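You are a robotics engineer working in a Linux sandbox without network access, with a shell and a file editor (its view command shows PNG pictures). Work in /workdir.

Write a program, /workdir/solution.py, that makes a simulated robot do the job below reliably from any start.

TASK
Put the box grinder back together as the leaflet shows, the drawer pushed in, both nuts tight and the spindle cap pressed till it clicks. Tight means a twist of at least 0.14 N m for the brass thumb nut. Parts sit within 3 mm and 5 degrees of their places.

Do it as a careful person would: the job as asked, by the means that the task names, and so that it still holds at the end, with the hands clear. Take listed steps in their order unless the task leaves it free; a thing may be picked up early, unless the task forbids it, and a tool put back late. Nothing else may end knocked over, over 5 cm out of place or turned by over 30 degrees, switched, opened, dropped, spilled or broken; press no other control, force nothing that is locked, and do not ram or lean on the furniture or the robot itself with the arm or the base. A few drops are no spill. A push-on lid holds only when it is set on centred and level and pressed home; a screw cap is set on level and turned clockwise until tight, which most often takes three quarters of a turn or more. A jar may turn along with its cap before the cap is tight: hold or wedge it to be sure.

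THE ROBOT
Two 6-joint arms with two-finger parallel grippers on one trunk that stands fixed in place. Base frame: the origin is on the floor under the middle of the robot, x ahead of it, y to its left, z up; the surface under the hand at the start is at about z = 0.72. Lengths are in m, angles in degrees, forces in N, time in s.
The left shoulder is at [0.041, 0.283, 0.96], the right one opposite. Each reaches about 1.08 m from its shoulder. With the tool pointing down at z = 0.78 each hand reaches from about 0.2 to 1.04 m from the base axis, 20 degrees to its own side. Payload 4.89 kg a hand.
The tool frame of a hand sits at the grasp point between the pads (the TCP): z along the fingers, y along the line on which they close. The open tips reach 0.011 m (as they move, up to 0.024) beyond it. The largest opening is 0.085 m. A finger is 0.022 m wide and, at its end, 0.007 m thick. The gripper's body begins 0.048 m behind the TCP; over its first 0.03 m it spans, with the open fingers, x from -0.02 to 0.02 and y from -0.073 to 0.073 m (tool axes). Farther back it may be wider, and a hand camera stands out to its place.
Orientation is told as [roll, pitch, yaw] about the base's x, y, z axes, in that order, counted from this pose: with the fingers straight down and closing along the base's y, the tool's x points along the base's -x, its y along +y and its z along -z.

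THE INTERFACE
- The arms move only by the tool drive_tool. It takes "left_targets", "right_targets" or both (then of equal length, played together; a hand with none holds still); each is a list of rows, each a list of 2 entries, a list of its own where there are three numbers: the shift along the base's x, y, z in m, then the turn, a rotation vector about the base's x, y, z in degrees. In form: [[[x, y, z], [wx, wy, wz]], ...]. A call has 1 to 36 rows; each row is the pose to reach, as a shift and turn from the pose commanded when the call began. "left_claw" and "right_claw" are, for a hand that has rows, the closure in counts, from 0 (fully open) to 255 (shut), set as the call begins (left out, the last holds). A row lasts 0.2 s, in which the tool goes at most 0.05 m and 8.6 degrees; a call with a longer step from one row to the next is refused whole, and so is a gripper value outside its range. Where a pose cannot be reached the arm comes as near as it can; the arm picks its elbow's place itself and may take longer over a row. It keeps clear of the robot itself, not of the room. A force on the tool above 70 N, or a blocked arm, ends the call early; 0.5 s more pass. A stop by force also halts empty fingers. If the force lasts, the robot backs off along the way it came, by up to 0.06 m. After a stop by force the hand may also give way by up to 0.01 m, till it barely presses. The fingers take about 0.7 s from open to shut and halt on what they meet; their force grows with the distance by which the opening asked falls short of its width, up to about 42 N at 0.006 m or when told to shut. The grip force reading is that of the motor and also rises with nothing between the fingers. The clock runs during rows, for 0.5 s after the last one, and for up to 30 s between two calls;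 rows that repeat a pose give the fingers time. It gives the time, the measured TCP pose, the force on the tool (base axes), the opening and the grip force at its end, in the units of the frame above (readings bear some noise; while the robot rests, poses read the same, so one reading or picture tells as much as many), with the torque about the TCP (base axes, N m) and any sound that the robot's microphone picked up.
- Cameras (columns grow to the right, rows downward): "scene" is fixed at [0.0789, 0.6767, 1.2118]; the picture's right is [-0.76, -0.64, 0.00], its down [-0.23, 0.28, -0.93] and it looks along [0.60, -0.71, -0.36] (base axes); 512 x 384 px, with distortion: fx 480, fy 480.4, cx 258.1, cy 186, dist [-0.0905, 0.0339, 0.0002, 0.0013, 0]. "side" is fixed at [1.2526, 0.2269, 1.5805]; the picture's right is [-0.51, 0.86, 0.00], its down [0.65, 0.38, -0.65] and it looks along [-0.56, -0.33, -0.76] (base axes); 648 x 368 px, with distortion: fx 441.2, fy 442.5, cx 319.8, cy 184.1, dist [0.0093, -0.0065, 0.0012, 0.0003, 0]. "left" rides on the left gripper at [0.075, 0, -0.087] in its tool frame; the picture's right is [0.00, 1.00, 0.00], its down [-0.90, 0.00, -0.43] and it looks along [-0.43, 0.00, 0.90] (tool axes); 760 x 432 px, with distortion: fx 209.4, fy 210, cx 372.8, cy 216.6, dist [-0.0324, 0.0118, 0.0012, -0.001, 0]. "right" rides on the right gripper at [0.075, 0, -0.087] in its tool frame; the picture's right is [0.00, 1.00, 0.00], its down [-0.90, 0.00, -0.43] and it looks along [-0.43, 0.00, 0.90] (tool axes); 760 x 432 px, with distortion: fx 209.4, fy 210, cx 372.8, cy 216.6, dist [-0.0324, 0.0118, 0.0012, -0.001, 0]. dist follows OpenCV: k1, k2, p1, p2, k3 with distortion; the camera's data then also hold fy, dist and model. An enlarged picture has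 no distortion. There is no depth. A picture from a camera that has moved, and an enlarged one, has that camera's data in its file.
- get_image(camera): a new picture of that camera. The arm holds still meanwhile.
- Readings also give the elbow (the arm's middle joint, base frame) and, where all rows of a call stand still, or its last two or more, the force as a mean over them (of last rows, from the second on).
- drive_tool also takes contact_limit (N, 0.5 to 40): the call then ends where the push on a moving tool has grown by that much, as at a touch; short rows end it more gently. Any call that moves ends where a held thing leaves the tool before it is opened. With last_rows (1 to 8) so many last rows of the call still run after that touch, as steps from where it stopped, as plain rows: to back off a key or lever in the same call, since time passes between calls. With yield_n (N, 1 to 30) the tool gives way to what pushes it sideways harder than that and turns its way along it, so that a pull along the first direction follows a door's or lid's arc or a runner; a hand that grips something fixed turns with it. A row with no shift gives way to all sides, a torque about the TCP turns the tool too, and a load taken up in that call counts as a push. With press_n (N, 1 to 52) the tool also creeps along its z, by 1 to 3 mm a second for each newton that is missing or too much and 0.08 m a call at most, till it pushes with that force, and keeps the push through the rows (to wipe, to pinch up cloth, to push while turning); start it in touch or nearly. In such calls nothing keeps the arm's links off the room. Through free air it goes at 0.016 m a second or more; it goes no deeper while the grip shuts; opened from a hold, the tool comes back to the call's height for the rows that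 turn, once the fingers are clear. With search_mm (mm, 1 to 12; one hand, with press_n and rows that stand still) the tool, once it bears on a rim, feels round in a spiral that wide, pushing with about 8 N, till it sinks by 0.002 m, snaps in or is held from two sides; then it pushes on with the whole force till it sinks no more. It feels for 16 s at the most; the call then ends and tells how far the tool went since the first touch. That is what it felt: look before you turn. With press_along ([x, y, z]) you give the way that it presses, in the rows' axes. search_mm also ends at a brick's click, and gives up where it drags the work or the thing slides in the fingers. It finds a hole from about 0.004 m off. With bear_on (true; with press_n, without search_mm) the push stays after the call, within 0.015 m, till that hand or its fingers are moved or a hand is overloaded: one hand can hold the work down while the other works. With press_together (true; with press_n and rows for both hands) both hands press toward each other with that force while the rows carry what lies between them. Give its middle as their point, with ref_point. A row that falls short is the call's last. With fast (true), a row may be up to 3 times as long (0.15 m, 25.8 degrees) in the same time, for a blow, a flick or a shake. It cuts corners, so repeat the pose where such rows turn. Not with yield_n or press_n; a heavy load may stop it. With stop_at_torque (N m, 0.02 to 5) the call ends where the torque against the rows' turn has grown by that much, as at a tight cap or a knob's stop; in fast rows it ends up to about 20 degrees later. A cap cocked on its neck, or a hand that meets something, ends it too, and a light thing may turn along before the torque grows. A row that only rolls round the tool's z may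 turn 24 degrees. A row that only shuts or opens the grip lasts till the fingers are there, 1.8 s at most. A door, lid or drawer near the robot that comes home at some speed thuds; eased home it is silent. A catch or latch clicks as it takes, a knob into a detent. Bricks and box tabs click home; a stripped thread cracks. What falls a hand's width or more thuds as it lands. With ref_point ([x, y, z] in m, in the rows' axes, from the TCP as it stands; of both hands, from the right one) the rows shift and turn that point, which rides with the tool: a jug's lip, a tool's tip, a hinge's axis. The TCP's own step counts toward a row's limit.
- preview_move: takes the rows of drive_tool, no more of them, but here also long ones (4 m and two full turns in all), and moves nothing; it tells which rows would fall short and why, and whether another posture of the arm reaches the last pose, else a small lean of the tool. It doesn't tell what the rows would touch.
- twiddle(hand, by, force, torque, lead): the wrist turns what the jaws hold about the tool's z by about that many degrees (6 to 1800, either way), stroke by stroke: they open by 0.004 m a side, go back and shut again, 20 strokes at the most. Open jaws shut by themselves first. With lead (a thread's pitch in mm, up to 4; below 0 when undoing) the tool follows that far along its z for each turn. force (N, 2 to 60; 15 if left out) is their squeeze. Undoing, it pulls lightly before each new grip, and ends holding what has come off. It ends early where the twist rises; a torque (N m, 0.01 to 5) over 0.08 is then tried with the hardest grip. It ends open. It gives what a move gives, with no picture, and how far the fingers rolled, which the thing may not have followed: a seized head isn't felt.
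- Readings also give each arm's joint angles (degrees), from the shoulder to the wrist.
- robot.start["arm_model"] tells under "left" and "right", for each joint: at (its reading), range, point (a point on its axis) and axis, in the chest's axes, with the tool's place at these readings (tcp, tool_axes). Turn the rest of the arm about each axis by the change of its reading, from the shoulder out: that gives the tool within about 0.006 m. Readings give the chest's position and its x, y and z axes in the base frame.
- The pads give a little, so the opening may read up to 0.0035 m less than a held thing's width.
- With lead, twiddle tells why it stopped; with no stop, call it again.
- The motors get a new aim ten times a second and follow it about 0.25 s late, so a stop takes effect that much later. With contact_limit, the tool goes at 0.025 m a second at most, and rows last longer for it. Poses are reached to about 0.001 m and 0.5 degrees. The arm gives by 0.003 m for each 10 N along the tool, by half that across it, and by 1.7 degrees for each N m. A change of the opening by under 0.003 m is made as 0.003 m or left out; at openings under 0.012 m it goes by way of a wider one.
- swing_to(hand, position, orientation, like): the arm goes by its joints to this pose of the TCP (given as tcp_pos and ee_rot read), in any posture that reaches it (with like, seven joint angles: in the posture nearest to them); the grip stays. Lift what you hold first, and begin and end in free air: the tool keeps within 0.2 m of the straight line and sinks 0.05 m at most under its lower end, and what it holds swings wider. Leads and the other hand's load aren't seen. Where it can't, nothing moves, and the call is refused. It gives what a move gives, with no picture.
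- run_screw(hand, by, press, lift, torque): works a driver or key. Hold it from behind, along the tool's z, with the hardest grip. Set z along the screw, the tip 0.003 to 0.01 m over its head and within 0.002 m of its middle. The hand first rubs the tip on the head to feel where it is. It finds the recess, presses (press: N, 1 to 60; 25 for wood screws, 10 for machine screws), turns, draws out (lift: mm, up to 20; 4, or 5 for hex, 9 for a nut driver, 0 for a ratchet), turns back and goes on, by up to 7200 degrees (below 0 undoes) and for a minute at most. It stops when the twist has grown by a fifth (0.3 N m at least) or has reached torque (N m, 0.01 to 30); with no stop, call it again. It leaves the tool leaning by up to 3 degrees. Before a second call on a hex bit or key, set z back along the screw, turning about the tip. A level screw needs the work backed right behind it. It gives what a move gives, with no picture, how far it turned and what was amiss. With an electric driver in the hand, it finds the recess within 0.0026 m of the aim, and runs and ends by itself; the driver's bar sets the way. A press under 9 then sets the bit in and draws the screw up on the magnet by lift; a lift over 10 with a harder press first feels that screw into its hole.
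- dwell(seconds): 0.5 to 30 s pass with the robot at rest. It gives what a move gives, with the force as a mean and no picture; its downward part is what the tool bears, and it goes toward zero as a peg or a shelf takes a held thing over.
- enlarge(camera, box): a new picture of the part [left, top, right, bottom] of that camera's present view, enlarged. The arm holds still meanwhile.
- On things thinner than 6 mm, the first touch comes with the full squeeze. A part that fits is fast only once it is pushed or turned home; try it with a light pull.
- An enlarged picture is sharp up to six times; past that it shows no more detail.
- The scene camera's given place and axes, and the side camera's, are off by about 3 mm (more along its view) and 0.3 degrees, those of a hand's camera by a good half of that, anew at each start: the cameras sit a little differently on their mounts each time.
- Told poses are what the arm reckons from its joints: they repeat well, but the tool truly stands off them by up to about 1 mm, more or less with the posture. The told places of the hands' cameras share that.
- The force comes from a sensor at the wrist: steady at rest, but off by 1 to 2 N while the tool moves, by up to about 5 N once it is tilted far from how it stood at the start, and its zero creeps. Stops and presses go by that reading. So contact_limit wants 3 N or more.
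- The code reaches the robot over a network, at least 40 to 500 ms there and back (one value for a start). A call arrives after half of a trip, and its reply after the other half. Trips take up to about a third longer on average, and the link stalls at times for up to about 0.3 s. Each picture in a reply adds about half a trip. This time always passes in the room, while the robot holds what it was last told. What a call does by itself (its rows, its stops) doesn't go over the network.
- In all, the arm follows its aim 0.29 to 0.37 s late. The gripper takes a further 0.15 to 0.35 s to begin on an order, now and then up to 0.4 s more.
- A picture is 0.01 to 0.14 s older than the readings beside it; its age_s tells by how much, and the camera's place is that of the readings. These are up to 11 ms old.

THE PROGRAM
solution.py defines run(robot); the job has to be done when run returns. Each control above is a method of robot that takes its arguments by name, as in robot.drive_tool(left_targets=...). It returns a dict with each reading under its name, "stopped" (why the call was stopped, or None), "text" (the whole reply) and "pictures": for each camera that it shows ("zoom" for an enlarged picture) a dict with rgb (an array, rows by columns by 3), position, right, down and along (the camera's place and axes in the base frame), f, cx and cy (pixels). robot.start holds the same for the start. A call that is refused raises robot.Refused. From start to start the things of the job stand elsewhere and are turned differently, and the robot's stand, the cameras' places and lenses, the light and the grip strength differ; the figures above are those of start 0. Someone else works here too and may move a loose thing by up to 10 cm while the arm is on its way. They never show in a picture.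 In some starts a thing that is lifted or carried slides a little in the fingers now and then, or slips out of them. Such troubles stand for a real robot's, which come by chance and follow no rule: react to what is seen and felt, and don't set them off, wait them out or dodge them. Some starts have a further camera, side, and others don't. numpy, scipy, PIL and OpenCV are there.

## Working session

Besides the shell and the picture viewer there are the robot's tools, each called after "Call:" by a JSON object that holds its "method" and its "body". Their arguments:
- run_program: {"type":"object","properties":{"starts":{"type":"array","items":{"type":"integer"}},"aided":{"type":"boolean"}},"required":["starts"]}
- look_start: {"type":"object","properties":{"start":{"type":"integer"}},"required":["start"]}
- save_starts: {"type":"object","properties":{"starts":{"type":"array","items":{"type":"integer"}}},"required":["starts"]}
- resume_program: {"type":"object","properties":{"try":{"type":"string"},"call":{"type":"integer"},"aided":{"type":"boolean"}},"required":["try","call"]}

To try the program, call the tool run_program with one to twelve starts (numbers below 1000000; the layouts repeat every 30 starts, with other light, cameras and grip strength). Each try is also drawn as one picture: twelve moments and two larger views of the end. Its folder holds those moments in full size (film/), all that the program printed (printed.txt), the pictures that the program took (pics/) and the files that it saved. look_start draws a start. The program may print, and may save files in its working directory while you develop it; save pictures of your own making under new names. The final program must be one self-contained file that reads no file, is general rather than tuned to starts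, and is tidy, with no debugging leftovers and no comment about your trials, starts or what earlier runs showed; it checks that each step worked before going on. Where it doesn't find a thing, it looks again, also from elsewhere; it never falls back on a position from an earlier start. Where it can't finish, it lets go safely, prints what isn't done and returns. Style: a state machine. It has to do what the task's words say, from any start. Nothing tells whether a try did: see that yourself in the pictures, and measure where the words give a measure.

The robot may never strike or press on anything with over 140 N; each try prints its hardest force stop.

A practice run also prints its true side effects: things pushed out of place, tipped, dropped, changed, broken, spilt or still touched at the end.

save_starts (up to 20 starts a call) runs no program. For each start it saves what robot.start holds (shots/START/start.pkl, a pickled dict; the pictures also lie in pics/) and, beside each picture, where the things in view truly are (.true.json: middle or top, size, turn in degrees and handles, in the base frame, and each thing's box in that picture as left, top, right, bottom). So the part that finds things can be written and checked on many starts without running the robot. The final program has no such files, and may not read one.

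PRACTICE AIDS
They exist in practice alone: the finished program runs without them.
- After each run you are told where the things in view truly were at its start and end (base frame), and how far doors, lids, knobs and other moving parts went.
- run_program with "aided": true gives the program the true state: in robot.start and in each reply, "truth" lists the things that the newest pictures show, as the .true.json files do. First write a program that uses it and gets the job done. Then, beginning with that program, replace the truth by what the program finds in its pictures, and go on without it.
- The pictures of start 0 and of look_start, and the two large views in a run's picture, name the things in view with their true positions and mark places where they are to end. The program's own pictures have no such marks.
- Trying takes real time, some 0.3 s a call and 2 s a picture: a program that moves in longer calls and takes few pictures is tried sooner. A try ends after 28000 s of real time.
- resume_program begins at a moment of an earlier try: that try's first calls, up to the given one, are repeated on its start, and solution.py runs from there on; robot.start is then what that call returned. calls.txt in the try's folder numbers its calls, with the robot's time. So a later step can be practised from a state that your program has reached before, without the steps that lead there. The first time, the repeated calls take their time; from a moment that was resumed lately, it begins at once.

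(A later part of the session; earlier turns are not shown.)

```bash
cd /workdir && cat src/d_arm.py src/h_plan.py
```

```text
# ---------------------------------------------------------------- the arms

ROW_SHIFT, ROW_TURN, MOST_ROWS = .04, 8.0, 36


class Trouble(Exception):
    """A step did not work out."""


class Lost(Trouble):
    """Something can't be found, however long it is looked for."""


class Arm:
    """One arm with its gripper and its camera."""

    def __init__(self, robot, name):
        self.robot, self.name = robot, name
        model = robot.start['arm_model'][name]
        point, axis = np.array(model['point']), np.array(model['axis'])
        self.side = axis[0, 2]
        self.base = robot.start['chest position'] + point[0]
        self.upper, self.fore = (np.linalg.norm(np.cross(point[i] - point[j], axis[1])) for i, j in ((3, 1), (4, 3)))
        self.offset = (point[5] - point[0]) @ axis[1]
        self.wrist = abs((point[6] - point[5]) @ axis[5])
        self.hand = abs((model['tcp'] - point[5]) @ axis[6])
        self.limits = np.array(model['range'])[[0, 1, 3, 4, 5, 6]]
        self.lens = robot.start['pictures'][name]
        self.read(robot.start)
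        self.aim = self.pose                    # the pose last commanded, around which the tool comes to rest
        self.told_mounts = [inv(self.pose) @ camera_pose(self.lens)]
        self.mount = self.told_mounts[0]        # the camera in the tool frame
        self.tint = None                        # the colour of the work board in its pictures
        self.held = None                        # the thing between the fingers
        self.heard_click = False

    def read(self, reply):
        R = Rotation.from_euler('xyz', reply[self.name + '_ee_rot'], degrees=True).as_matrix() @ DOWN
        self.pose = self.reading = pose(reply[self.name + '_tcp_pos'], R)
        self.width = reply[self.name + '_gripper_width']
        self.force = np.array(reply.get(self.name + '_mean force', reply[self.name + '_force']))
        self.reply = reply

    def call(self, control, **arguments):
        self.read(getattr(self.robot, control)(**arguments))
        self.aim = self.pose
        self.heard_click |= bool(re.search('heard:.*(click|snap)', self.reply['text']))
        if self.held and (self.width < .002 or 'left the tool' in self.reply['text']):
            thing, self.held = self.held, None
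            thing.attach(None)
            raise Trouble(f'the {thing.name} has slipped out of the fingers')
        return self.reply

    # ------------------------------------------------------------ kinematics

    def posture(self, T):
        """Joint angles, and the places of elbow, wrist joints and flange, at a tool pose; None if out of reach."""
        t = T[:3, 2]
        inner = T[:3, 3] - self.hand * t
        v = inner - self.base
        if np.hypot(*v[:2]) < .25:
            return None
        azimuth = np.arctan2(v[1], v[0]) - np.arcsin(self.offset / np.hypot(*v[:2]))
        e = np.array([np.cos(azimuth), np.sin(azimuth), 0])
        n = np.array([-e[1], e[0], 0])
        roll = unit([-t[2] * n[1], t[2] * n[0], t[0] * n[1] - t[1] * n[0]])
        outer = inner - self.wrist * roll
        out, up = (outer - self.base) @ e, outer[2] - self.base[2]
        bend = (out ** 2 + up ** 2 - self.upper ** 2 - self.fore ** 2) / (2 * self.upper * self.fore)
        if abs(bend) > np.cos(np.radians(16)) or abs(t @ n) > .9:
            return None
        elbow = np.arccos(bend)
        lift = np.arctan2(out, up) - np.arctan2(self.fore * np.sin(elbow), self.upper + self.fore * bend)
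        pitch = np.arctan2(-roll[2], roll @ e)
        spin = np.arctan2(roll @ T[:3, 1], -roll @ T[:3, 0])
        q = np.degrees([self.side * azimuth, lift, elbow, lift + elbow - pitch,
                        np.pi / 2 - self.side * np.arcsin(t @ n), self.side * spin])
        if (q < self.limits[:, 0] + 4).any() or (q > self.limits[:, 1] - 4).any():
            return None
        joint = self.base + self.upper * (np.sin(lift) * e + np.cos(lift) * Z)
        return q, np.array([joint, outer - self.offset * n, outer, inner, T[:3, 3] - .19 * t])

    def reaches(self, T):
        return self.posture(T) is not None

    def wrist_turn(self, T):
        """How far the wrist is turned at a tool pose; inf unless the arm reaches it with a little to spare."""
        posture = self.posture(shifted(T, .006 * unit(T[:3, 3] - self.base)))
        return abs(posture[0][5]) if posture and abs(posture[0][5]) < 168 else np.inf

    @functools.lru_cache(None)
    def range_at(self, height):
        """How far from the shoulder the tool gets at this height when it points down."""
        return max(d for d in np.arange(.4, 1.2, .005) if self.reaches(pose([self.base[0] + d, self.base[1], height], DOWN)))

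    def bearing(self, point):
        """The heading from the shoulder to a point."""
        return heading(point - self.base)

    def line(self, start, goal, shift=ROW_SHIFT, pivot=np.zeros(3)):
        """Poses from start to goal, rolling the way that the wrist allows; None if they are out of reach.
        The pivot, a point of the tool frame, goes in a straight line."""
        swing = turn_of(turn_between(start[:3, 2], goal[:3, 2]))
        roll = heading((turn(swing) @ start[:3, :3]).T @ goal[:3, 0])
        a, b = apply(start, pivot), apply(goal, pivot)
        for spin in (roll, roll - np.copysign(360, roll)):
            n = int(np.ceil(max(1, np.linalg.norm(b - a) / shift, np.hypot(spin, np.linalg.norm(swing)) / ROW_TURN)))
            path = []
            for s in np.arange(n + 1) / n:
                R = turn(s * swing) @ start[:3, :3] @ turn(s * spin * Z)
                path.append(pose(a + s * (b - a) - R @ pivot, R))
            postures = [self.posture(T) for T in path]
            if all(postures[1:]) and np.abs(np.diff([p[0][5] for p in postures if p])).max(initial=0) < 90:
                return path[1:]
        return None

    # ------------------------------------------------------------ motion

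    def rows(self, path):
        return [[(T[:3, 3] - self.aim[:3, 3]).tolist(), turn_of(T[:3, :3] @ self.aim[:3, :3].T).tolist()] for T in path]

    def follow(self, path, opening=None, **options):
        """Drive through these poses; tells why the arm stopped early, or None."""
        if opening is not None:
            options[self.name + '_claw'] = int(np.clip(round(254 * (1 - opening / OPEN)), 0, 255))
        while path:
            rows = list(itertools.takewhile(lambda row: np.linalg.norm(row[1]) < 170, self.rows(path[:MOST_ROWS])))
            if self.call('drive_tool', **{self.name + '_targets': rows}, **options)['stopped'] or 'press_n' in options:
                return self.reply['stopped']
            end, path = path[len(rows) - 1], path[len(rows):]
            if np.linalg.norm((end - self.pose)[:3, 3]) < .005:
                self.aim = mean_pose([end] * 3 + [self.pose]) if np.linalg.norm(rows[-1][0]) > .004 else end
        return None

    def move(self, goal, speed=.2, **options):
        """Go straight to a pose."""
        path = self.line(self.aim, goal, min(ROW_SHIFT, speed * .2), self.held.placing[:3, 3] if self.held else np.zeros(3))
        if path is None:
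            raise Trouble(f'the {self.name} arm does not reach there')
        return self.follow(path + [goal], **options)

    def set_opening(self, width):
        self.follow([self.aim], opening=width)

    def roll(self, T, end, opening, **options):
        """Set the opening, then roll round the z axis of a nearby pose, to this angle from it."""
        start = heading((inv(T) @ self.aim)[:3, 0])
        angles = np.linspace(start, end, int(abs(end - start) / 21) + 2)
        return self.follow([self.aim] + [T @ pose(R=turn(a * Z)) for a in angles], opening, **options)

    # ------------------------------------------------------------ the camera

    def picture(self, points, zoom=6.0):
        """An enlarged picture that shows all these points."""
        q = apply(inv(self.pose @ self.mount), points)
        q = q[:, :2] / np.maximum(q[:, 2:], .02)
        r2 = np.minimum((q * q).sum(1, keepdims=True), 3)
        uv = q * (1 + self.lens['dist'][0] * r2 + self.lens['dist'][1] * r2 * r2) * self.lens['f']
        uv += [self.lens['cx'], self.lens['cy']]
        size = np.array(self.lens['rgb'].shape[1::-1])
        lo, hi = np.clip(uv.min(0), 0, size), np.clip(uv.max(0), 0, size)
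        half = size / 2 * min(1, max(1 / zoom, *((hi - lo) / size)))
        middle = np.clip((lo + hi) / 2, half, size - half)
        box = [int(round(v)) for v in (*(middle - half), *(middle + half))]
        data = self.robot.enlarge(camera=self.name, box=box)['pictures']['zoom']
        self.told_mounts.append(inv(self.reading) @ camera_pose(data))
        self.pose = camera_pose(data) @ inv(mean_pose(self.told_mounts))
        return self.view(data, self.pose)

    def view(self, data, T):
        held = [(self.held.shape, T @ self.held.placing)] if self.held else []
        return View(data, T @ self.mount, [(gripper_shape(round(self.width / MM), False), T)] + held, self.tint)

    def picture_of(self, point, radius):
        across = (self.pose @ self.mount)[:3, :2].T * radius
        return self.picture(point + np.vstack([across, -across]))

    def calibrate(self):
        """Learn from a picture of the open fingers how the camera really sits."""
        tip, side = tip_reach(OPEN), OPEN / 2 + .012
        view = self.picture(apply(self.pose, [[.011, side, tip + .005], [.011, -side, tip - .055], [.011, side, tip - .055]]))
        view.solids = []
        self.mount = true_mount(view, self.pose, (self.width + OPEN) / 2)


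# ---------------------------------------------------------------- planning grips and places

Grip = collections.namedtuple('Grip', 'point width spins depth cost')
Hold = collections.namedtuple('Hold', 'tool width cost')
Seat = collections.namedtuple('Seat', 'places yaws way entry lead short lean')

# Where a part may be pinched: a point and the width there, the turns of the closing line about the part's z,
# and how far the finger tips reach past the point (mm, degrees).
GRIPS = dict(box=[Grip((0, 0, 73.5), 55.7, [a + b for a in (0, 180) for b in range(-45, 46, 15)], 4.5, 0)],
             drawer=[Grip((0, -18, 32), 70, (90, 270), 7, 0)],
             ring=[Grip((0, 0, 16), 40, range(15, 180, 30), 4, 0), Grip((0, 0, 10), 40, (90,), 4, 2)],
             spindle=[Grip((0, 0, 40), 13, (0,), 6, 0), Grip((0, 0, 45), 13, (0,), 5, .5)],
             hopper=[Grip((0, 0, 38), 17, (0,), 5.5, 0)],
             nut=[Grip((0, 0, 9), 21.8, (0,), 5, 0), Grip((0, 0, 6), 21.8, (0,), 3, 2)],
             crank=[Grip((0, 0, 7.5), 17.8, (0, 180), 5, 0), Grip((72, 0, 18), 22, range(0, 360, 15), 6, 2)],
             cap=[Grip((0, 0, 6), 18, (0,), 3.5, 0)])
LOOKS_ALIKE = dict(box=360, drawer=360, ring=180, spindle=15, hopper=180, nut=15, crank=360, cap=15)    # after this turn

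# Where a part belongs in the box's frame, at which turns, and the way in; how far out it first touches, how far out
# it is clear of everything, and how far out it may be let go (mm); how much the tool may lean from its axis (degrees).
SEATS = dict(drawer=Seat([(0, -21.5, BOX_FLOOR)], (0,), Y, 85, 116, 3, 25),
             ring=Seat([(0, 0, BOX_TOP)], (0, 180), -Z, 10, 36, 1.3, 20),
             spindle=Seat([(0, 0, 58)], range(0, 360, 15), -Z, 20, 45, 1.5, 62),
             hopper=Seat([(0, 0, 77.3)], (45, 225), -Z, 36, 82, 1.3, 20),
             nut=Seat([(STUD, STUD, 81.5), (-STUD, -STUD, 81.5)], range(0, 360, 15), -Z, 12, 50, 7.5, 4),
             crank=Seat([(0, 0, 121.5)], range(0, 360, 90), -Z, 25, 42, 1.3, 20),
             cap=Seat([(0, 0, 137)], range(0, 360, 15), -Z, 9, 31, 3.5, 20))
MOST_TILT = 62          # of the tool, from pointing down
MOST_SWEEP = 160        # of the wrist in one stroke
APPROACH, LIFT = .045, .03


class Goal:
    """A place for a part, in the frame of its host if it has one, and the way out from there."""

    def __init__(self, host, placing, out, cost=0.0):
        self.host, self.placing, self.out, self.cost = host, placing, out, cost

    def pose(self, share=0.0):
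        T = shifted(self.placing, share * self.out)
        return self.host.pose @ T if self.host else T


def opening_for(width):
    return min(OPEN, width + .012)


@functools.lru_cache(None)
def holds_of(kind):
    """The poses of the tool in a part's frame at which it can pinch the part, the handiest first."""
    holds = []
    for grip in GRIPS[kind]:
        leans = (0, 10, -10, 20, -20) if kind in ('box', 'drawer', 'hopper') else np.arange(-180, 180, 7.5 if kind == 'spindle' else 15)
        for spin, lean, side, share in itertools.product(grip.spins, leans, (0, 4, -4), (1, .6, .2)):
            R = turn(spin * Z) @ turn(lean * Y) @ DOWN
            tcp = np.array(grip.point) * MM + R @ [side * MM, 0, grip.depth * share * MM - tip_reach(grip.width * MM)]
            cost = grip.cost + abs(lean) / 40 + abs(side) / 4 + 2 * (1 - share)
            holds.append(Hold(pose(tcp, R), grip.width * MM, cost + (kind == 'ring') * abs(wrap(spin, 180)) / 60))
    return sorted(holds, key=lambda hold: hold.cost)


@functools.lru_cache(None)
def fits_between_pads(kind, i):
    hold = holds_of(kind)[i]
    points = apply(inv(hold.tool), SHAPES[kind].skin)
    return all(gripper_shape(round(width / MM)).distance(points).min() > .7 * MM
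               for width in (hold.width + .003, opening_for(hold.width)))


def can_seat(kind, tool):
    """Whether a part can be put in with the tool at this pose in its frame."""
    on_axis = dict(nut=1.5, crank=20).get(kind, np.inf) * MM
    return angle(tool[:3, 2], -Z) < SEATS[kind].lean and np.hypot(*tool[:2, 3]) < on_axis


def sits(thing):
    """Whether a part on the box is in its place."""
    seat, T = SEATS[thing.kind], thing.placing
    yaw = min(abs(wrap(heading(T[:3, 0]) - yaw)) for yaw in seat.yaws) if len(seat.yaws) <= 2 else 0
    return np.linalg.norm(T[:3, 3] / MM - seat.places, axis=1).min() < 2.3 and max(yaw, angle(T[:3, 2], Z)) < 4


class Planner:
    def __init__(self, world, arms):
        self.world, self.arms = world, arms
        self.hemmed_in = []     # parts that can't be gripped, perhaps for the box

    def room_for(self, *things):
        return Room(self.world, [t for t in self.world.things.values() if t in things or t.host in things])

    def loose_parts(self):
        return [t for t in self.world.things.values() if t.kind in SEATS and t.host is None and t.pose is not None]

    # ------------------------------------------------------------ places

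    def seats(self, thing):
        """The poses in which a part may be let go on the box."""
        seat, box = SEATS[thing.kind], self.world['box']
        if thing.kind == 'drawer':
            return [Goal(box, pose(MM * (seat.places[0] - out * seat.way)), MM * ((out - seat.lead) * seat.way + 2 * Z), (out - 36) / 3)
                    for out in range(36, 47, 2)]
        if thing.kind in ('crank', 'cap'):
            under, top = (self.world['spindle'].placing, .08) if thing.kind == 'crank' else (self.world['crank'].placing, .014)
            place = [*apply(under, top * Z)[:2], seat.places[0][2] * MM]
            return [Goal(box, pose(place, turn(yaw * Z)), seat.lead * MM * Z, abs(yaw) / 90 * (thing.kind == 'crank'))
                    for yaw in wrap(heading(under[:3, 0]) + np.array(seat.yaws))]
        taken = [t.placing[:3, 3] for t in self.world.things.values() if t.kind == thing.kind and t.host is box and t is not thing]
        places = [p for p in np.array(seat.places) * MM if all(np.linalg.norm(p - q) > .03 for q in taken)]
        return [Goal(box, pose(p, turn(yaw * Z)), -seat.way * seat.lead * MM) for p in places for yaw in seat.yaws]

    def plan_of_others(self, thing):
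        """Where the other things stand, seen from above."""
        points = self.room_for(thing).points
        return np.unique(np.round(points[points[:, 2] < self.world.table + .2, :2] / .006), axis=0) * .006

    def level_spots(self, radius, rim):
        """Places on the board, or on the table within some distance of its near edge, with this much level room."""
        x, y = np.mgrid[-.15 - rim:.15:.015, -.3:.301:.015].reshape(2, -1)
        spots = apply(self.world.board, np.stack([x, y, 0 * x], 1))
        spots = spots[np.abs(self.world.off_board(spots)) > radius]
        spots[:, 2] = self.world.floor(spots)
        return spots

    def free_spot(self, thing):
        """A roomy place to set a part down, which both arms reach easily."""
        spots = self.level_spots(thing.shape.radius + .012, thing.shape.radius + .07)
        room = cKDTree(self.plan_of_others(thing)).query(spots[:, :2])[0]
        stretch = np.max([np.linalg.norm((spots - arm.base)[:, :2], axis=1) for arm in self.arms], axis=0)
        return spots[np.argmax(np.minimum(room, .16) - np.maximum(stretch - .76, 0) - .1 * stretch)]

    def rests(self, thing, upright):
        """Poses in which to set a part down for a new grip: upright, or on its side with its top toward the robot."""
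        spot, shape, goals = self.free_spot(thing), thing.shape, []
        if upright:
            attitudes = [(turn(yaw * Z), 0) for yaw in range(0, 360, 15)] if thing.kind != 'spindle' else []
        else:
            sides = [turn_between(unit(up), Z) for up, _ in RESTS[thing.kind] if abs(up[2]) < .5]
            flips = (0, 180) if LOOKS_ALIKE[thing.kind] <= 180 else (0,)
            attitudes = [(turn((180 + yaw - heading(R[:, 2])) * Z) @ R @ turn(flip * Z), abs(yaw) / 30)
                         for R in sides for flip in flips for yaw in range(-90, 91, 15)]
        for R, cost in attitudes:
            T = self.world.resting(shape, pose(spot - R @ shape.middle, R))
            goals += [Goal(None, shifted(T, drop * MM * Z), LIFT * Z, cost + drop / 2) for drop in (0, 1.5, 3, 4.5)]
        return goals

    def workable(self, B, others, spare=0.0):
        """Whether the drawer has a free way into the box at this pose, and the arms reach the places of all parts."""
        todo = self.loose_parts()
        if any(np.linalg.norm(thing.middle - B[:3, 3]) < .27 + spare for thing in self.hemmed_in):
            return False
        if self.world['drawer'] in todo:
            x, y = ((others - B[:2, 3]) @ B[:2, :2]).T
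            if ((np.abs(x) < .062 + spare) & (y < 0) & (y > -.205 - spare)).any():
                return False
        for thing in todo:
            seat = SEATS[thing.kind]
            arm = min(self.arms, key=lambda arm: np.linalg.norm(thing.middle - arm.base))
            for place in seat.places:
                point = apply(B, MM * (place - seat.lead * seat.way + GRIPS[thing.kind][0].point)) + .025 * Z
                if np.hypot(*(point - arm.base)[:2]) > arm.range_at(round(point[2], 2)) - .01 - spare:
                    return False
        return True

    def box_should_move(self):
        """Whether the box stands badly for the rest of the work, can still be taken by its collar, and has a better place."""
        box = self.world['box']
        if self.world['spindle'].host is box:
            return False
        self.hemmed_in = [thing for thing in self.loose_parts() if not self.can_pick(thing)]
        return not self.workable(box.pose, self.room_for(box, self.world['drawer']).points[:, :2]) and bool(self.box_places())

    def box_places(self, most=6):
        """Poses of the box that suit the rest of the work, the least change first."""
        world, box = self.world, self.world['box']
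        others = self.plan_of_others(box)
        in_the_way = self.room_for(box, world['drawer']).points[::3, :2]
        spots = np.vstack([box.pose[:3, 3], self.level_spots(.066, .1)])
        spots = spots[cKDTree(others).query(spots[:, :2])[0] > .085]
        yaws = np.arange(-180, 180, 15)
        costs = (np.linalg.norm(spots - box.pose[:3, 3], axis=1) / .04 + 6 * (world.off_board(spots) > 0))[:, None] + np.abs(yaws) / 90
        corners = np.array(list(itertools.product((-.0617, .0617), (-.0617, .0617), (0,))))
        goals = []
        for i, j in zip(*np.unravel_index(np.argsort(costs, axis=None), costs.shape)):
            B = pose(spots[i], turn((heading(box.pose[:3, 0]) + yaws[j]) * Z))
            beside = np.linalg.norm(np.maximum(np.abs((others - B[:2, 3]) @ B[:2, :2]) - .0617, 0), axis=1).min()
            if np.ptp(world.floor(apply(B, corners))) == 0 and beside > .022 and self.workable(B, in_the_way, .012):
                goals.append(Goal(None, B, .01 * Z, costs[i, j] + max(0, .05 - beside) / .01))
                if len(goals) >= 20 * most:
                    break
        return sorted(goals, key=lambda goal: goal.cost)[:most]

    def choices(self, thing):
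        """Lists of goals for a thing: its own places, then places where it can be gripped anew."""
        if thing.kind == 'box':
            yield self.box_places()
        else:
            yield self.seats(thing)
            yield self.rests(thing, upright=True)
            yield self.rests(thing, upright=False)

    # ------------------------------------------------------------ grips

    def strain(self, arm, T, width):
        """How awkward a tool pose is for the arm; inf if it is out of reach or too low."""
        tilt = angle(T[:3, 2], -Z)
        if tilt > MOST_TILT:
            return np.inf
        hull = gripper_shape(round(width / MM)).hull
        points = apply(T, hull)
        if (points[:, 2] - self.world.floor(points, .002) < MM + .05 * (tip_reach(width) - hull[:, 2])).any():
            return np.inf
        return (tilt / 35) ** 2 + arm.wrist_turn(T) / 150

    def easiest(self, room, arm, width, options):
        """Of some options (item, cost, tool poses, wanted clearance), the cheapest free one and its cost."""
        strained = [(cost + self.strain(arm, poses[0], width), item, poses, wanted) for item, cost, poses, wanted in options]
        best = np.inf, None
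        for cost, item, poses, wanted in sorted(strained, key=first):
            if cost >= best[0]:
                break
            gap = np.inf if max(map(arm.wrist_turn, poses)) < np.inf else 0
            for T in poses:
                gap = min(gap, room.gap(arm, T, opening_for(width), .012) if gap > MM else 0)
            if gap > MM:
                best = min(best, (cost + max(0, wanted - gap) / .003, item), key=first)
        return best

    def best_goal(self, room, arm, thing, tool, width, goals):
        """The goal to which a part is most easily brought with the tool at this pose in its frame, and the cost."""
        retreat = tool @ pose(-APPROACH * Z)
        options = [(goal, goal.cost, [goal.pose(s) @ tool for s in (0, 1, .5)] + [goal.pose() @ retreat], 0 if goal.host else .01)
                   for goal in goals if not goal.host or can_seat(thing.kind, tool)]
        return self.easiest(room, arm, width, options)

    def best_pick(self, room, arm, thing, hold):
        """The look-alike pose of a part at which a hold is most easily taken, and the cost."""
        T = thing.pose
        if LOOKS_ALIKE[thing.kind] < 90:
            T = T @ pose(R=turn(heading(T[2, :3]) * Z))
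        options = []
        for spin in range(0, 360, LOOKS_ALIKE[thing.kind]):
            alike = T @ pose(R=turn(spin * Z))
            tool = alike @ hold.tool
            ways = (0 * Z, -APPROACH * tool[:3, 2], -APPROACH / 2 * tool[:3, 2], LIFT * Z)
            options.append((alike, 0, [shifted(tool, way) for way in ways], .01))
        return self.easiest(room, arm, hold.width, options)

    def can_pick(self, thing):
        room = self.room_for(thing)
        return any(self.best_pick(room, arm, thing, hold)[1] is not None and fits_between_pads(thing.kind, i)
                   for i, hold in enumerate(holds_of(thing.kind)) for arm in self.arms)

    def plan_pick(self, thing, shunned=()):
        """The arm, the hold and the thing's look-alike pose for a pick that brings the work furthest."""
        room, picks = self.room_for(thing), {}
        for goals in filter(None, self.choices(thing)):
            best, least = (np.inf, None), min(goal.cost for goal in goals)
            for (i, hold), arm in itertools.product(enumerate(holds_of(thing.kind)), self.arms):
                cost = hold.cost + 2 * np.linalg.norm(thing.middle - arm.base) + 3 * shunned.count((arm, i))
                if cost + least >= best[0] - .3:
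                    continue
                if (arm, i) not in picks:
                    picks[arm, i] = self.best_pick(room, arm, thing, hold)
                cost += picks[arm, i][0]
                if cost + least < best[0] and fits_between_pads(thing.kind, i):
                    cost += self.best_goal(room, arm, thing, hold.tool, hold.width, goals)[0]
                    best = min(best, (cost, (arm, i, picks[arm, i][1])), key=first)
            if best[1]:
                return best[1]
        raise Trouble(f'there is no way to take hold of the {thing.name}')

    def plan_place(self, arm, may_seat):
        """Where to bring the held thing, as it now sits between the pads."""
        thing = arm.held
        room = self.room_for(thing)
        for goals in self.choices(thing):
            goal = self.best_goal(room, arm, thing, inv(thing.placing), arm.width, [g for g in goals if may_seat or not g.host])[1]
            if goal:
                return goal
        raise Trouble(f'there is no place for the {thing.name}')

    def plan_reach(self, near_arm, thing, paths, width, away):
        """The arm, and which of some tool paths in the box's frame, with which to work on a part there."""
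        room, B = self.room_for(thing), self.world['box'].pose
        for arm in sorted(self.arms, key=lambda arm: arm is not near_arm):
            options = [(path, turn_size(B @ path[0], arm.pose) / 90, [B @ shifted(T, k * away) for k in (0, 1) for T in path], 0)
                       for path in paths]
            path = self.easiest(room, arm, max(0, width - .012), options)[1]
            if path:
                return arm, path
        raise Trouble(f'there is no way to get at the {thing.name}')

    def plan_sweep(self, arm, thing, tool, width):
        """From which angle to which the tool can roll round a part, starting from this pose."""
        room = self.room_for(thing)

        def free(a):
            T = tool @ pose(R=turn(a * Z))
            return arm.wrist_turn(T) < np.inf and room.gap(arm, T, width) > MM

        back, on = (10 * len(list(itertools.takewhile(free, range(step, 20 * step, step)))) for step in (-10, 10))
        if back + on < 40:
            raise Trouble(f'there is no room to turn the {thing.name}')
        start = -min(back, max(MOST_SWEEP / 2, MOST_SWEEP - on))
        return start, min(on, start + MOST_SWEEP)
```

```bash
cd /workdir && cat src/g_look.py src/e_world.py; cat exp/dev.py exp/t_job.py
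```

```text
# ---------------------------------------------------------------- looking around

SURE = dict(box=.5, hopper=.5, nut=.5, drawer=.55, spindle=.9, crank=.75, ring=.7, cap=.8, stand=.7)
CONFIRMED = .55         # the merit that a thing needs in close views
SEEN = .5               # the share of its edges that has to show for a thing to be where it is thought


class Lookout:
    """Takes the cameras to where they see the things, and keeps the world up to date."""

    def __init__(self, robot, world, arms):
        self.robot, self.world, self.arms = robot, world, arms
        self.finder = Finder(world)
        self.surveys = 0

    @staticmethod
    def parking(arm):
        return pose((.5, -.4 * arm.side, 1.05), DOWN)

    def park(self, arm):
        if np.linalg.norm((arm.pose - self.parking(arm))[:3, 3]) > .01:
            travel(self.world, arm, self.parking(arm))

    def use(self, arm):
        """Get the other arm out of the way."""
        self.park(self.arms[arm is self.arms[0]])
        return arm

    def nearest_arm(self, point):
        return min(self.arms, key=lambda arm: (not arm.held, np.linalg.norm(point - arm.base)))

    # ------------------------------------------------------------ from high above

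    def sweep(self):
        """Overlapping pictures of the whole work area, each time from somewhat different places."""
        dx, dy = [(0, 0), (.04, -.08), (-.05, .08)][self.surveys % 3]
        self.surveys += 1
        columns, views = [(.34, -.14), (.10, -.40)], {arm: [] for arm in self.arms}
        for row, (x, pitch) in enumerate([(.6, 0), (.76, 0), (.91, -12)]):
            for ys in columns[::(-1) ** row]:
                paths = [next(filter(None, (arm.line(arm.aim, pose((x + dx - back, y + dy, 1.04), turn(pitch * Y) @ DOWN))
                                            for back in np.arange(0, .3, .02)))) for arm, y in zip(self.arms, ys)]
                n = max(map(len, paths)) + 1
                reply = self.robot.drive_tool(**{arm.name + '_targets': arm.rows((path + path[-1:] * n)[:n])
                                                 for arm, path in zip(self.arms, paths)})
                for arm in self.arms:
                    arm.read(reply)
                    arm.aim = arm.pose
                    views[arm].append(arm.picture(apply(arm.pose @ arm.mount, [[0, -.92, 1], [0, .1, 1]])))
        for arm, taken in views.items():
            arm.tint = tint_of(taken)
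            for view in taken:
                view.tint = arm.tint
        return [view for taken in views.values() for view in taken]

    def survey(self):
        """Look for everything that has no known place; tells what is still missing."""
        world = self.world
        for arm in self.arms:
            if self.surveys:
                self.park(arm)
            else:
                arm.calibrate()
        views = self.sweep()
        if world.board is None and not self.finder.surroundings(views):
            return ['work board']
        missing = [thing for thing in world.things.values() if thing.placing is None and thing.kind in SURE]
        for thing in missing:
            for merit, T in self.finder.candidates(thing, views, world.board[:3, 3], .56)[:1]:
                thing.pose = T if merit > SURE[thing.kind] else None
        for thing in missing:
            if thing.pose is None and thing.kind != 'stand':
                self.examine(thing, self.finder.candidates(thing, views, world.board[:3, 3], .56, 8)[:4])
        return [thing.name for thing in missing if thing.pose is None and thing.kind != 'stand']

    # ------------------------------------------------------------ from close by

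    def view_from(self, arm, point, radius, toward, things):
        """A picture of a place from about the given direction; None if the camera can't get there."""
        room, home = Room(self.world), unit((arm.base - point) * [1, 1, 0])
        solids = self.world.solids(things)
        attitudes = sorted(itertools.product((0, -15, -30, -45), (0, 25, -25, 50, -50, 80, -80, 120, -120)),
                           key=lambda entry: abs(entry[1]) / 2 - entry[0])
        for scale, back in sorted(itertools.product((1, 1.25, 1.6), (0, .25, .5, .9, -.25)), key=lambda e: e[0] + abs(e[1])):
            distance = scale * (.19 + .8 * radius)
            eye = point + distance * unit(unit(toward) + back * home)
            if any(shape.hides(apply(inv(T), [point + .009 * unit(eye - point)]), apply(inv(T), eye))[0] for shape, T in solids):
                continue
            for pitch, yaw in attitudes:
                R = turn((.6 * arm.bearing(point) + yaw) * Z) @ turn(pitch * Y) @ DOWN
                ray = R.T @ (point - eye)
                T = pose(eye - R @ arm.mount[:3, 3], R)
                if radius / distance - .56 < ray[0] / ray[2] < .3 and abs(ray[1]) < .75 * ray[2] and room.gap(arm, T, arm.width) > .022:
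                    if room.route(arm, T, arm.width) is not None:
                        travel(self.world, arm, T)
                        return arm.picture_of(point, radius)
        return None

    def close_views(self, arm, point, radius, thing):
        """Two pictures of a place, from either side."""
        side = np.cross(Z, unit((point - arm.base) * [1, 1, 0]))
        side *= np.copysign(.38, side @ (arm.pose[:3, 3] - point))
        return [view for k in (1, -1) if (view := self.view_from(arm, point, radius, Z + k * side, [thing]))]

    def close_look(self, thing, T, spread):
        """Look closely for a thing near a pose, and take its pose over if it is there."""
        point, shape = apply(T, thing.shape.middle), thing.shape
        views = self.close_views(self.use(self.nearest_arm(point)), point, shape.radius + spread / 2 + .008, thing)
        merit, T = self.finder.search(thing, views, point, spread)
        if merit < CONFIRMED - .03 * sum(other.host is thing for other in self.world.things.values()):
            return False
        if angle(T[:3, 2], Z) < 4 and abs(self.world.off_board(point)) > .3 * shape.radius:
            T = turned(T, turn_between(T[:3, 2], Z), point)
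            T = fit(shape, T, views, (1, 1, 1, .2, .2, 2), 1.5, self.world.solids([thing]))
        thing.pose = T
        return True

    def examine(self, thing, candidates):
        return any(self.close_look(thing, T, .5 * thing.shape.radius + .006) for _, T in candidates)

    def locate(self, thing):
        self.hunt(thing)
        if thing.kind == 'box':
            self.find_doorway()

    def hunt(self, thing):
        """Measure a thing closely where it was last known; failing that, look around there, then everywhere."""
        if thing.pose is not None:
            if self.close_look(thing, thing.pose, .2 * thing.shape.radius + .006):
                return
            place = thing.middle * [1, 1, 0] + (self.world.table + .02) * Z
            views = self.close_views(self.use(self.nearest_arm(place)), place, .13, thing)
            thing.pose = None
            if self.examine(thing, [c for c in self.finder.candidates(thing, views, place, .2) if c[0] > .3][:2]):
                return
        for _ in range(3):
            if thing.name not in self.survey() and self.close_look(thing, thing.pose, .2 * thing.shape.radius + .006):
                return
            thing.pose = None
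        raise Lost(f'the {thing.name} was not found')

    def find_doorway(self):
        """Turn the box's pose so that its opening is on the right side."""
        box, drawer, shown = self.world['box'], self.world['drawer'], []
        poses = [box.pose, box.pose @ pose(R=turn(180 * Z))]
        for T in poses:
            box.pose, face = T, apply(T, np.array([0, -82 if drawer.host is box else -62, 25]) * MM)
            view = self.view_from(self.use(self.nearest_arm(box.middle)), face, .06, Z - .85 * T[:3, 1], [box, drawer])
            sign, others = ((drawer.shape, drawer.pose), [drawer]) if drawer.host is box else ((SHAPES['doorway'], T), [])
            support = edge_support(*sign, view, self.world.solids(others)) if view else []
            shown.append(np.mean(support) if len(support) > 20 else .45)
        box.pose = poses[int(np.argmax(shown))]

    def sight_box(self, arm, R):
        """Measure the box with the tool turned to R, from where most of it shows past the held thing."""
        box, outlooks = self.world['box'], []
        top, room = apply(box.pose, BOX_TOP * MM * Z), Room(self.world)
        for height, along, across in itertools.product((.17, .21, .26), np.arange(-.08, .2, .02), (0, -.05, .05)):
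            eye = top + height * Z + (along * R[:, 0] + across * R[:, 1]) * [1, 1, 0]
            T = pose(eye - R @ arm.mount[:3, 3], R)
            held = (arm.held.shape, T @ arm.held.placing)
            if min(room.gap(arm, T, arm.width), room.gap_to(*held), self.world.headroom(*held)) > .02:
                shown = arm.view(arm.lens, T).edge_points(box.shape, box.pose, self.world.solids([box]), 200)[0]
                outlooks.append((len(shown) / np.sqrt(np.linalg.norm(eye - top)), T))
        for _, T in sorted(outlooks, key=first, reverse=True)[:2]:
            travel(self.world, arm, T)
            if self.recheck(arm, box):
                return True
        return False

    def views_on_box(self, thing, spot, radius, toward):
        """Two pictures of a spot of a part on the box, from either side of a direction. The box is measured on the way."""
        box, arm, views = self.world['box'], self.use(self.nearest_arm(thing.middle)), []
        for _ in range(2):
            ahead = box.pose[:3, :3] @ toward
            side = np.cross(Z, unit((ahead if toward[:2].any() else thing.middle - arm.base) * [1, 1, 0]))
            for k in (1, -1):
                view = self.view_from(arm, apply(thing.pose, spot), radius, ahead + .5 * k * side, [thing])
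                if view and self.recheck(arm, box):
                    views.append(view)
            if views:
                break
            self.locate(box)
        return views

    def inspect(self, thing):
        """Measure a part that is somewhere on its way into its seat; tells whether it shows there."""
        seat, shape = SEATS[thing.kind], thing.shape
        spot, toward = (np.array([0, -.04, .025]), Z - .85 * Y) if thing.kind == 'drawer' else (shape.middle, Z)
        views = self.views_on_box(thing, spot, shape.radius + .015, toward)
        home = shifted(thing.placing, seat.way * ((np.array(seat.places[0]) * MM - thing.placing[:3, 3]) @ seat.way))
        guesses = [self.world['box'].pose @ shifted(home, -out * MM * seat.way) for out in range(0, seat.entry + 3, 3)]
        return self.refit(thing, guesses, views, (2, 2, 2, 2, 2, 3), 3)

    def find_square(self):
        """Measure where the spindle's top stands in the box, and how its square is turned."""
        spindle, shape = self.world['spindle'], SHAPES['square']
        views = self.views_on_box(spindle, shape.middle, .016, Z)
        guesses = [spindle.pose @ pose(1.3 * MM * way, turn(yaw * Z)) for yaw in range(0, 90, 15) for way in (0 * X, X, Y, -X, -Y)]
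        if not self.refit(spindle, guesses, views, (1, 1, .5, .3, .3, 6), 1.5, shape, .62):
            raise Trouble("the spindle's square does not show")

    def find_crank(self):
        """Measure which way the crank on the spindle points."""
        crank = self.world['crank']
        views = self.views_on_box(crank, .01 * Z, .085, Z)
        guesses = [crank.pose @ pose(R=turn(yaw * Z)) for yaw in range(0, 360, 3)]
        if not self.refit(crank, guesses, views, (1, 1, 1, 1, 1, 3), 3):
            raise Trouble('the crank does not show on the spindle')

    def refit(self, thing, guesses, views, doubt, reach, shape=None, least=SEEN):
        """Take over the pose that suits the pictures best, starting from some guesses; tells whether the thing shows there."""
        shape, others = shape or thing.shape, self.world.solids([thing])
        fits = [fit(shape, T, views, doubt, reach, others, wobble=.1 if len(views) > 1 else .02) for T in guesses]
        share, T = max(((agreement(shape, T, views, others), T) for T in fits), key=first)
        if share >= least:
            thing.pose = T
        return share >= least

    # ------------------------------------------------------------ from where the hand stands

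    def recheck(self, arm, thing, doubt=(1, 1, .5, .5, .5, 1.5)):
        view = arm.picture_of(thing.middle, thing.shape.radius + .006)
        return self.refit(thing, [thing.pose], [view], doubt, 2 * max(doubt[:3]) + 1)

    def check_grip(self, arm):
        """Measure how the held thing sits between the pads; tells whether it shows there."""
        thing = arm.held
        view, others = arm.picture_of(thing.middle, thing.shape.radius + .008), self.world.solids([thing])
        view.solids, found = view.solids[:1], []
        closing = arm.pose[:3, 1]
        across = unit(np.cross(Z, closing))
        pads = pose(apply(arm.pose, (tip_reach(arm.width) - .005) * Z), np.stack([across, closing, np.cross(across, closing)], 1))
        snug, loose = (.6, .3, .4, .5, 1, 1), (1.2, .4, 3, 1, 5, 1.5)
        guesses = [(thing.pose, snug, .04), (self.finder.slid(thing, view, pads), loose, 0)]
        if thing.kind == 'ring':
            guesses += [(thing.pose @ pose(R=turn(yaw * Z)), snug, 0) for yaw in range(-15, 16, 3)]
        for T, doubt, bonus in guesses:
            T = fit(thing.shape, T, [view], doubt, 2.5, others, pads[:3, :3], .02)
            found.append((agreement(thing.shape, T, [view], others) + bonus, T))
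        share, T = max(found, key=first)
        if share >= SEEN:
            thing.pose = T
        return share >= SEEN


# ---------------------------------------------------------------- what stands where

BOARD_SIZE, BOARD_HEIGHT = np.array([.30, .62]), .009
WORK_MARGIN = .30       # nothing tall is expected within this distance of the board's ends
LINK_RADIUS = .048


class Thing:
    def __init__(self, name):
        self.name, self.kind = name, name.split()[-1]
        self.shape = SHAPES[self.kind]
        self.host = None        # the arm that holds it, or the box that it is part of
        self.placing = None     # its pose in the host's frame, or in the base frame
        self.fast = False       # it has been pushed, turned or pressed home
        self.done = False       # it has been seen to sit in its place

    @property
    def pose(self):
        if self.host is None:
            return self.placing
        return None if self.host.pose is None else self.host.pose @ self.placing

    @pose.setter
    def pose(self, T):
        self.placing = T if self.host is None else inv(self.host.pose) @ T

    def attach(self, host):
        T, self.host = self.pose, host
        self.pose = T

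    @property
    def middle(self):
        return apply(self.pose, self.shape.middle)


class World:
    def __init__(self):
        names = ('leaflet', 'box', 'hopper', 'drawer', 'ring', 'stand', 'first nut', 'second nut', 'cap', 'crank', 'spindle')
        self.things = {name: Thing(name) for name in names}
        self.table = .72
        self.board = None                   # the pose of the work board's top
        self.clutter = np.zeros((0, 3))     # points on the cloth beside the board

    def __getitem__(self, name):
        return self.things[name]

    def off_board(self, points):
        """How far points lie outside the board's edge; negative on the board."""
        if self.board is None:
            return np.full(np.shape(points)[:-1], np.inf)
        return (np.abs(apply(inv(self.board), points)[..., :2]) - BOARD_SIZE / 2).max(-1)

    def floor(self, points, margin=0.0):
        return self.table + BOARD_HEIGHT * (self.off_board(points) < margin)

    def level_by(self, point):
        """Correct the heights of the board and the table by a point that is known to lie on them."""
        rise = np.clip(point[2] - self.floor(point, .06), -.003, .003)
        self.table, self.board = self.table + rise, shifted(self.board, rise * Z)

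    def settle(self, shape, T, shifts=np.zeros((1, 3))):
        """The shifts, with the heights at which the shape then rests on the table or board."""
        points = apply(T, shape.hull)
        points = points[points[:, 2] < points[:, 2].min() + 1.2 * BOARD_HEIGHT] + shifts[:, None]
        return shifts + (self.floor(points) - points[..., 2]).max(1)[:, None] * Z

    def resting(self, shape, T):
        return shifted(T, self.settle(shape, T)[0])

    def headroom(self, shape, T):
        """The gap between a shape and the table or board under it."""
        points = apply(T, shape.hull)
        return (points[:, 2] - self.floor(points, .002)).min()

    def solids(self, skip=()):
        """Shapes and poses of the things that stand about, without these and whatever is being carried."""
        carried = [t for t in self.things.values() if isinstance(t.host, Arm)]
        return [(t.shape, t.pose) for t in self.things.values()
                if t.pose is not None and t not in (*skip, *carried) and t.host not in carried]


class Room:
    """The free room around the things as they stand now."""

    def __init__(self, world, skip=()):
        self.world = world
        solids = world.solids(skip)
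        self.points = np.vstack([world.clutter] + [apply(T, shape.skin) for shape, T in solids])
        self.walls = [(shape, inv(T)) for shape, T in solids if shape.radius > .2]

    def gap_to(self, shape, T, most=.03):
        """The gap between a shape and the things."""
        q = apply(inv(T), self.points)
        q = q[((q > shape.hull.min(0) - most) & (q < shape.hull.max(0) + most)).all(1)]
        gaps = [wall.distance(apply(back @ T, shape.hull)).min() for wall, back in self.walls]
        return min(gaps + [shape.distance(q).min(initial=most)])

    def gap(self, arm, T, width, most=.03):
        """The gap between the things and the arm at a tool pose; negative if it is out of reach."""
        posture = arm.posture(T)
        if posture is None:
            return -1.0
        world, links = self.world, posture[1]
        gaps = [self.gap_to(gripper_shape(round(width / MM)), T, most), links[:, 2].min() - LINK_RADIUS - world.table - BOARD_HEIGHT]
        if world.board is not None:
            beside = np.abs(apply(inv(world.board), links[links[:, 2] < world.table + .4])[:, 1])
            gaps.append(BOARD_SIZE[1] / 2 + WORK_MARGIN - beside.max(initial=0))
        tall = self.points[self.points[:, 2] > links[:, 2].min() - LINK_RADIUS - most]
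        for a, b in itertools.pairwise(links):
            s = np.clip((tall - a) @ (b - a) / ((b - a) @ (b - a)), 0, 1)
            gaps.append(np.linalg.norm(tall - a - s[:, None] * (b - a), axis=1).min(initial=1) - LINK_RADIUS)
        return min(gaps)

    def route(self, arm, goal, width):
        """A path to the goal that keeps clear of everything; None if there is none."""
        world, start = self.world, arm.aim

        def gap(T):
            gaps = [self.gap(arm, T, width), world.headroom(gripper_shape(round(width / MM)), T)]
            if arm.held:
                gaps += [self.gap_to(arm.held.shape, T @ arm.held.placing), world.headroom(arm.held.shape, T @ arm.held.placing)]
            return min(gaps)

        def raised(T, height, back):
            toward = unit((arm.base - T[:3, 3]) * [1, 1, 0])
            for pull in np.arange(back, .3, .02):
                above = shifted(T, toward * pull + Z * max(0, height - T[2, 3]))
                if arm.reaches(shifted(above, -.005 * toward)):
                    break
            return above

        if not arm.reaches(goal):
            return None
        ends = [(T[:3, 3], gap(T)) for T in (start, goal)]
        far = np.hypot(*(goal - start)[:2, 3]) > .1 and not arm.held
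        heights = [h for h in (0, .06, .09, .12, .15, .18, .22, .26, .32) if h > .14 or not far]
        for wanted, back, height in itertools.product((.018, .008), (0, .06, .15), heights):
            stations = [start, raised(start, world.table + height, back), raised(goal, world.table + height, back), goal]
            legs = [arm.line(a, b) for a, b in itertools.pairwise(stations) if not np.allclose(a, b, atol=1e-5)]
            if not all(legs):
                continue
            path = [T for leg in legs for T in leg]
            probes = path + [mean_pose(pair) for pair in itertools.pairwise([start] + path)]
            if all(gap(T) > min([wanted] + [g - .002 + .15 * np.linalg.norm(T[:3, 3] - p) for p, g in ends]) for T in probes):
                return [T for leg in legs for T in leg + leg[-1:]]
        return None


def travel(world, arm, goal, opening=None):
    """Take a hand to a pose through free air."""
    path = Room(world).route(arm, goal, max(arm.width, opening or 0))
    if path is None:
        raise Trouble(f'the {arm.name} arm finds no free way')
    stopped = arm.follow(path or [goal], opening=opening)
    if stopped:
        raise Trouble(f'the {arm.name} arm was stopped on its way: {stopped}')


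# ---- development tracing (never part of the final program)
from types import SimpleNamespace as _NS
import resource,pickle,time as _t,traceback
np.set_printoptions(precision=2,suppress=True,linewidth=200)
_LOG=open('log.txt','w'); _VIEWS=[]; _FITS=[]; _CLK=[0.]; _CALLS=[0]; _T0=_t.time()
def LOG(*a): print(f'[{_CLK[0]:.0f}s c{_CALLS[0]} v{len(_VIEWS)}]',*a,file=_LOG,flush=True)
def PS(T): return 'None' if T is None else f'({T[0,3]*1e3:.1f} {T[1,3]*1e3:.1f} {T[2,3]*1e3:.1f} y{heading(T[:3,0]):.1f} t{angle(T[:3,2],Z):.1f})'
def DS(A,B): return f'd{(B-A)[:3,3]*1e3} r{turn_of(B[:3,:3]@A[:3,:3].T)}'
def after(cls,name,pre=None):
    def deco(f):
        old=getattr(cls,name)
        def new(self,*a,**k):
            p=pre(self,*a,**k) if pre else None
            r=old(self,*a,**k); f(self,r,p,*a,**k); return r
        new.__name__=name; setattr(cls,name,new)
    return deco
class Spy:
    def __init__(s,r): s._r=r; s.start=r.start; s.Refused=r.Refused
    def __getattr__(s,n):
        def f(**k):
            r=getattr(s._r,n)(**k); _CALLS[0]+=1; _CLK[0]=r.get('time_s',_CLK[0])
            if n not in('enlarge','drive_tool') or r['stopped'] or 'sound' in r['text'].lower() or 'press_n' in k:
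                LOG('   ',n,{a:b for a,b in k.items() if 'targets' not in a and 'along' not in a},'|',' / '.join(l.split('; the commanded')[0] for l in r['text'].splitlines() if not l.startswith(('left_','right_','chest','time_s')) and 'joints allow' not in l).replace('the force on the tool changed by as much as was asked','touch'))
            tr=r.get('truth') or []
            if isinstance(tr,dict): tr=tr.get('things',[])
            for t in tr:
                c=np.array(t.get('centre',t.get('top',(0,0,0)))); L=_TRUE.setdefault(t['name'],[])
                if not any(np.linalg.norm(c-p)<.0035 for p in L[-3 if 'nut' in t['name'] else -1:]):
                    held=[a.held.kind for a in _ARMS if a.held]
                    if L and _CLK[0]>1 and any(k in t['name'] for k in SEATS) | ('grinder' in t['name']) and not any(h in t['name'] for h in held) and 'box' not in held: LOG('      TRUE',t['name'],(c*1e3).round(),t.get('yaw'),t.get('tilt'))
                    L.append(c)
            return r
        return f
_TRUE={}; _ARMS=[]
@after(Arm,'picture')
def _(arm,v,p,*a,**k): v.id=len(_VIEWS); _VIEWS.append((_NS(id=v.id,f=v.f,centre=v.centre,camera=v.camera,arm=arm),arm.name,arm.pose.copy(),arm.width))
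_KIND={id(s):k for k,s in SHAPES.items()}
def MARK(tag,thing,T,views,world): _FITS.append((tag,thing.kind,T.copy(),[v.id for v in views],[(_KIND[id(s)],P.copy()) for s,P in world.solids([thing])]))
@after(Finder,'search')
def _(F,r,p,thing,views,spot,spread):
    if len(views)<4: LOG('  search',thing.name,f'{r[0]:.2f}',PS(r[1])); MARK(f'search {r[0]:.2f}',thing,r[1],views,F.world)
@after(Finder,'candidates')
def _(F,r,p,thing,*a,**k): LOG('  cand',thing.name,[round(m,2) for m,T in r],PS(r[0][1]) if r else '')
@after(Finder,'surroundings')
def _(F,r,p,views): LOG('  board',PS(F.world.board),'leaflet',PS(F.world['leaflet'].pose),len(F.world.clutter))
_agree=agreement; _AG=[]
def agreement(*a,**k): r=_agree(*a,**k); _AG.append(round(r,2)); return r
@after(Lookout,'refit',lambda L,thing,*a,**k:thing.pose.copy())
def _(L,r,p,thing,guesses,views,doubt,reach,shape=None,*a,**k):
    m=max(_AG[-len(guesses):]); LOG('  refit',thing.name,r,m,DS(p,thing.pose) if thing.host is None else PS(thing.placing)); MARK(f'refit {m}',thing,thing.pose,views,L.world)
    if shape: _FITS[-1]=(_FITS[-1][0],'square',*_FITS[-1][2:])
@after(Lookout,'check_grip',lambda L,arm,**k:arm.held.placing.copy())
def _(L,r,p,arm,**k): LOG('  grip',arm.held.name,_AG[-13:-11]+[max(_AG[-11:])] if arm.held.kind=='ring' else _AG[-2:],DS(p,arm.held.placing),f'w{arm.width*1e3:.1f}'); MARK(f'grip {_AG[-2:]}',arm.held,arm.held.pose,[_VIEWS[-1][0]],L.world)
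_es=edge_support
def edge_support(shape,*a,**k):
    r=_es(shape,*a,**k)
    if shape is SHAPES['doorway']: LOG('  doorway',len(r),r.mean().round(2) if len(r) else '')
    return r
def DUMP(world):
    pickle.dump(dict(views=[dict(f=v.f,cx=v.centre[0],cy=v.centre[1],camera=v.camera,tint=v.arm.tint,hand=h,tool=T,width=w) for v,h,T,w in _VIEWS],fits=_FITS,
        board=world.board,table=world.table,clutter=world.clutter,poses={n:t.pose for n,t in world.things.items()}),open('log.pkl','wb'))
_SNAP={}
def snapshot(job,state):
    W=job.world; nm=lambda o: None if o is None else o.name
    return pickle.dumps(dict(state=state,things={n:(t.placing,nm(t.host),t.fast,t.done) for n,t in W.things.items()},world=(W.table,W.board,W.clutter),
        arms=[(a.aim,a.pose,a.told_mounts,a.mount,a.tint,nm(a.held),a.heard_click) for a in job.arms],surveys=job.lookout.surveys,
        job=(nm(job.arm),nm(job.thing),job.goal and (nm(job.goal.host),job.goal.placing,job.goal.out),job.clear,job.failed and job.failed.name,{nm(k):v for k,v in job.efforts.items()},job.mishaps,job.aligned)))
def restore(job,S):
    W=job.world; by={**W.things,**{a.name:a for a in job.arms},None:None}
    for n,(p,h,f,d) in S['things'].items(): t=W[n]; t.placing,t.host,t.fast,t.done=p,by[h],f,d
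    W.table,W.board,W.clutter=S['world']; job.lookout.surveys=S['surveys']
    for a,v in zip(job.arms,S['arms']): a.aim,a.pose,a.told_mounts,a.mount,a.tint,h,a.heard_click=v; a.held=by[h]
    arm,thing,goal,job.clear,failed,eff,job.mishaps,job.aligned=S['job']
    job.arm,job.thing,job.goal,job.failed=by[arm],by[thing],goal and Goal(by[goal[0]],*goal[1:]),failed and State[failed]
    job.efforts.update({by[k]:v for k,v in eff.items()})
for _s in State:
    if _s is not State.END:
        def _w(name):
            old=getattr(Job,name)
            def new(self):
                LOG('##',name,self.thing.name if self.thing else ''); _SNAP[_CALLS[0]]=snapshot(self,name)
                try: return old(self)
                except Exception as e: LOG('!! ',type(e).__name__,e); raise
            setattr(Job,name,new)
        _w(_s.name.lower())
@after(Planner,'plan_pick')
def _(P,r,p,thing,*a): h=holds_of(thing.kind)[r[1]]; LOG('  pick',r[0].name,r[1],f'c{h.cost:.1f} lean {angle(h.tool[:3,2],-Z):.0f} tilt {angle((r[2]@h.tool)[:3,2],-Z):.0f}',PS(r[2]))
@after(Planner,'plan_place')
def _(P,g,p,arm,*a,**k): LOG('  place','seat' if g.host else 'rest',PS(g.placing),f'c{g.cost:.1f}')
RESUME=None
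def run(robot):
    robot=Spy(robot); now=robot.start
    if RESUME:
        D=pickle.load(open(f'/workdir/runs/{RESUME[0]}/snap.pkl','rb')); robot.start=D['start']; _CALLS[0]=RESUME[1]
    job=Job(robot); _SNAP['start']={k:v if k!='pictures' else {n:v[n] for n in('left','right')} for k,v in robot.start.items()}
    if RESUME:
        S=pickle.loads(D[RESUME[1]])
        for a in job.arms: a.read(now)
        restore(job,S); real=Job.survey
        def once(self): Job.survey=real; return State[S['state'].upper()]
        Job.survey=once
    _ARMS.extend(job.arms)
    try: job.run()
    except Exception: LOG(traceback.format_exc()); raise
    finally: DUMP(job.world); pickle.dump(_SNAP,open('snap.pkl','wb')); LOG('real',round(_t.time()-_T0),'MB',resource.getrusage(0).ru_maxrss>>10)
```

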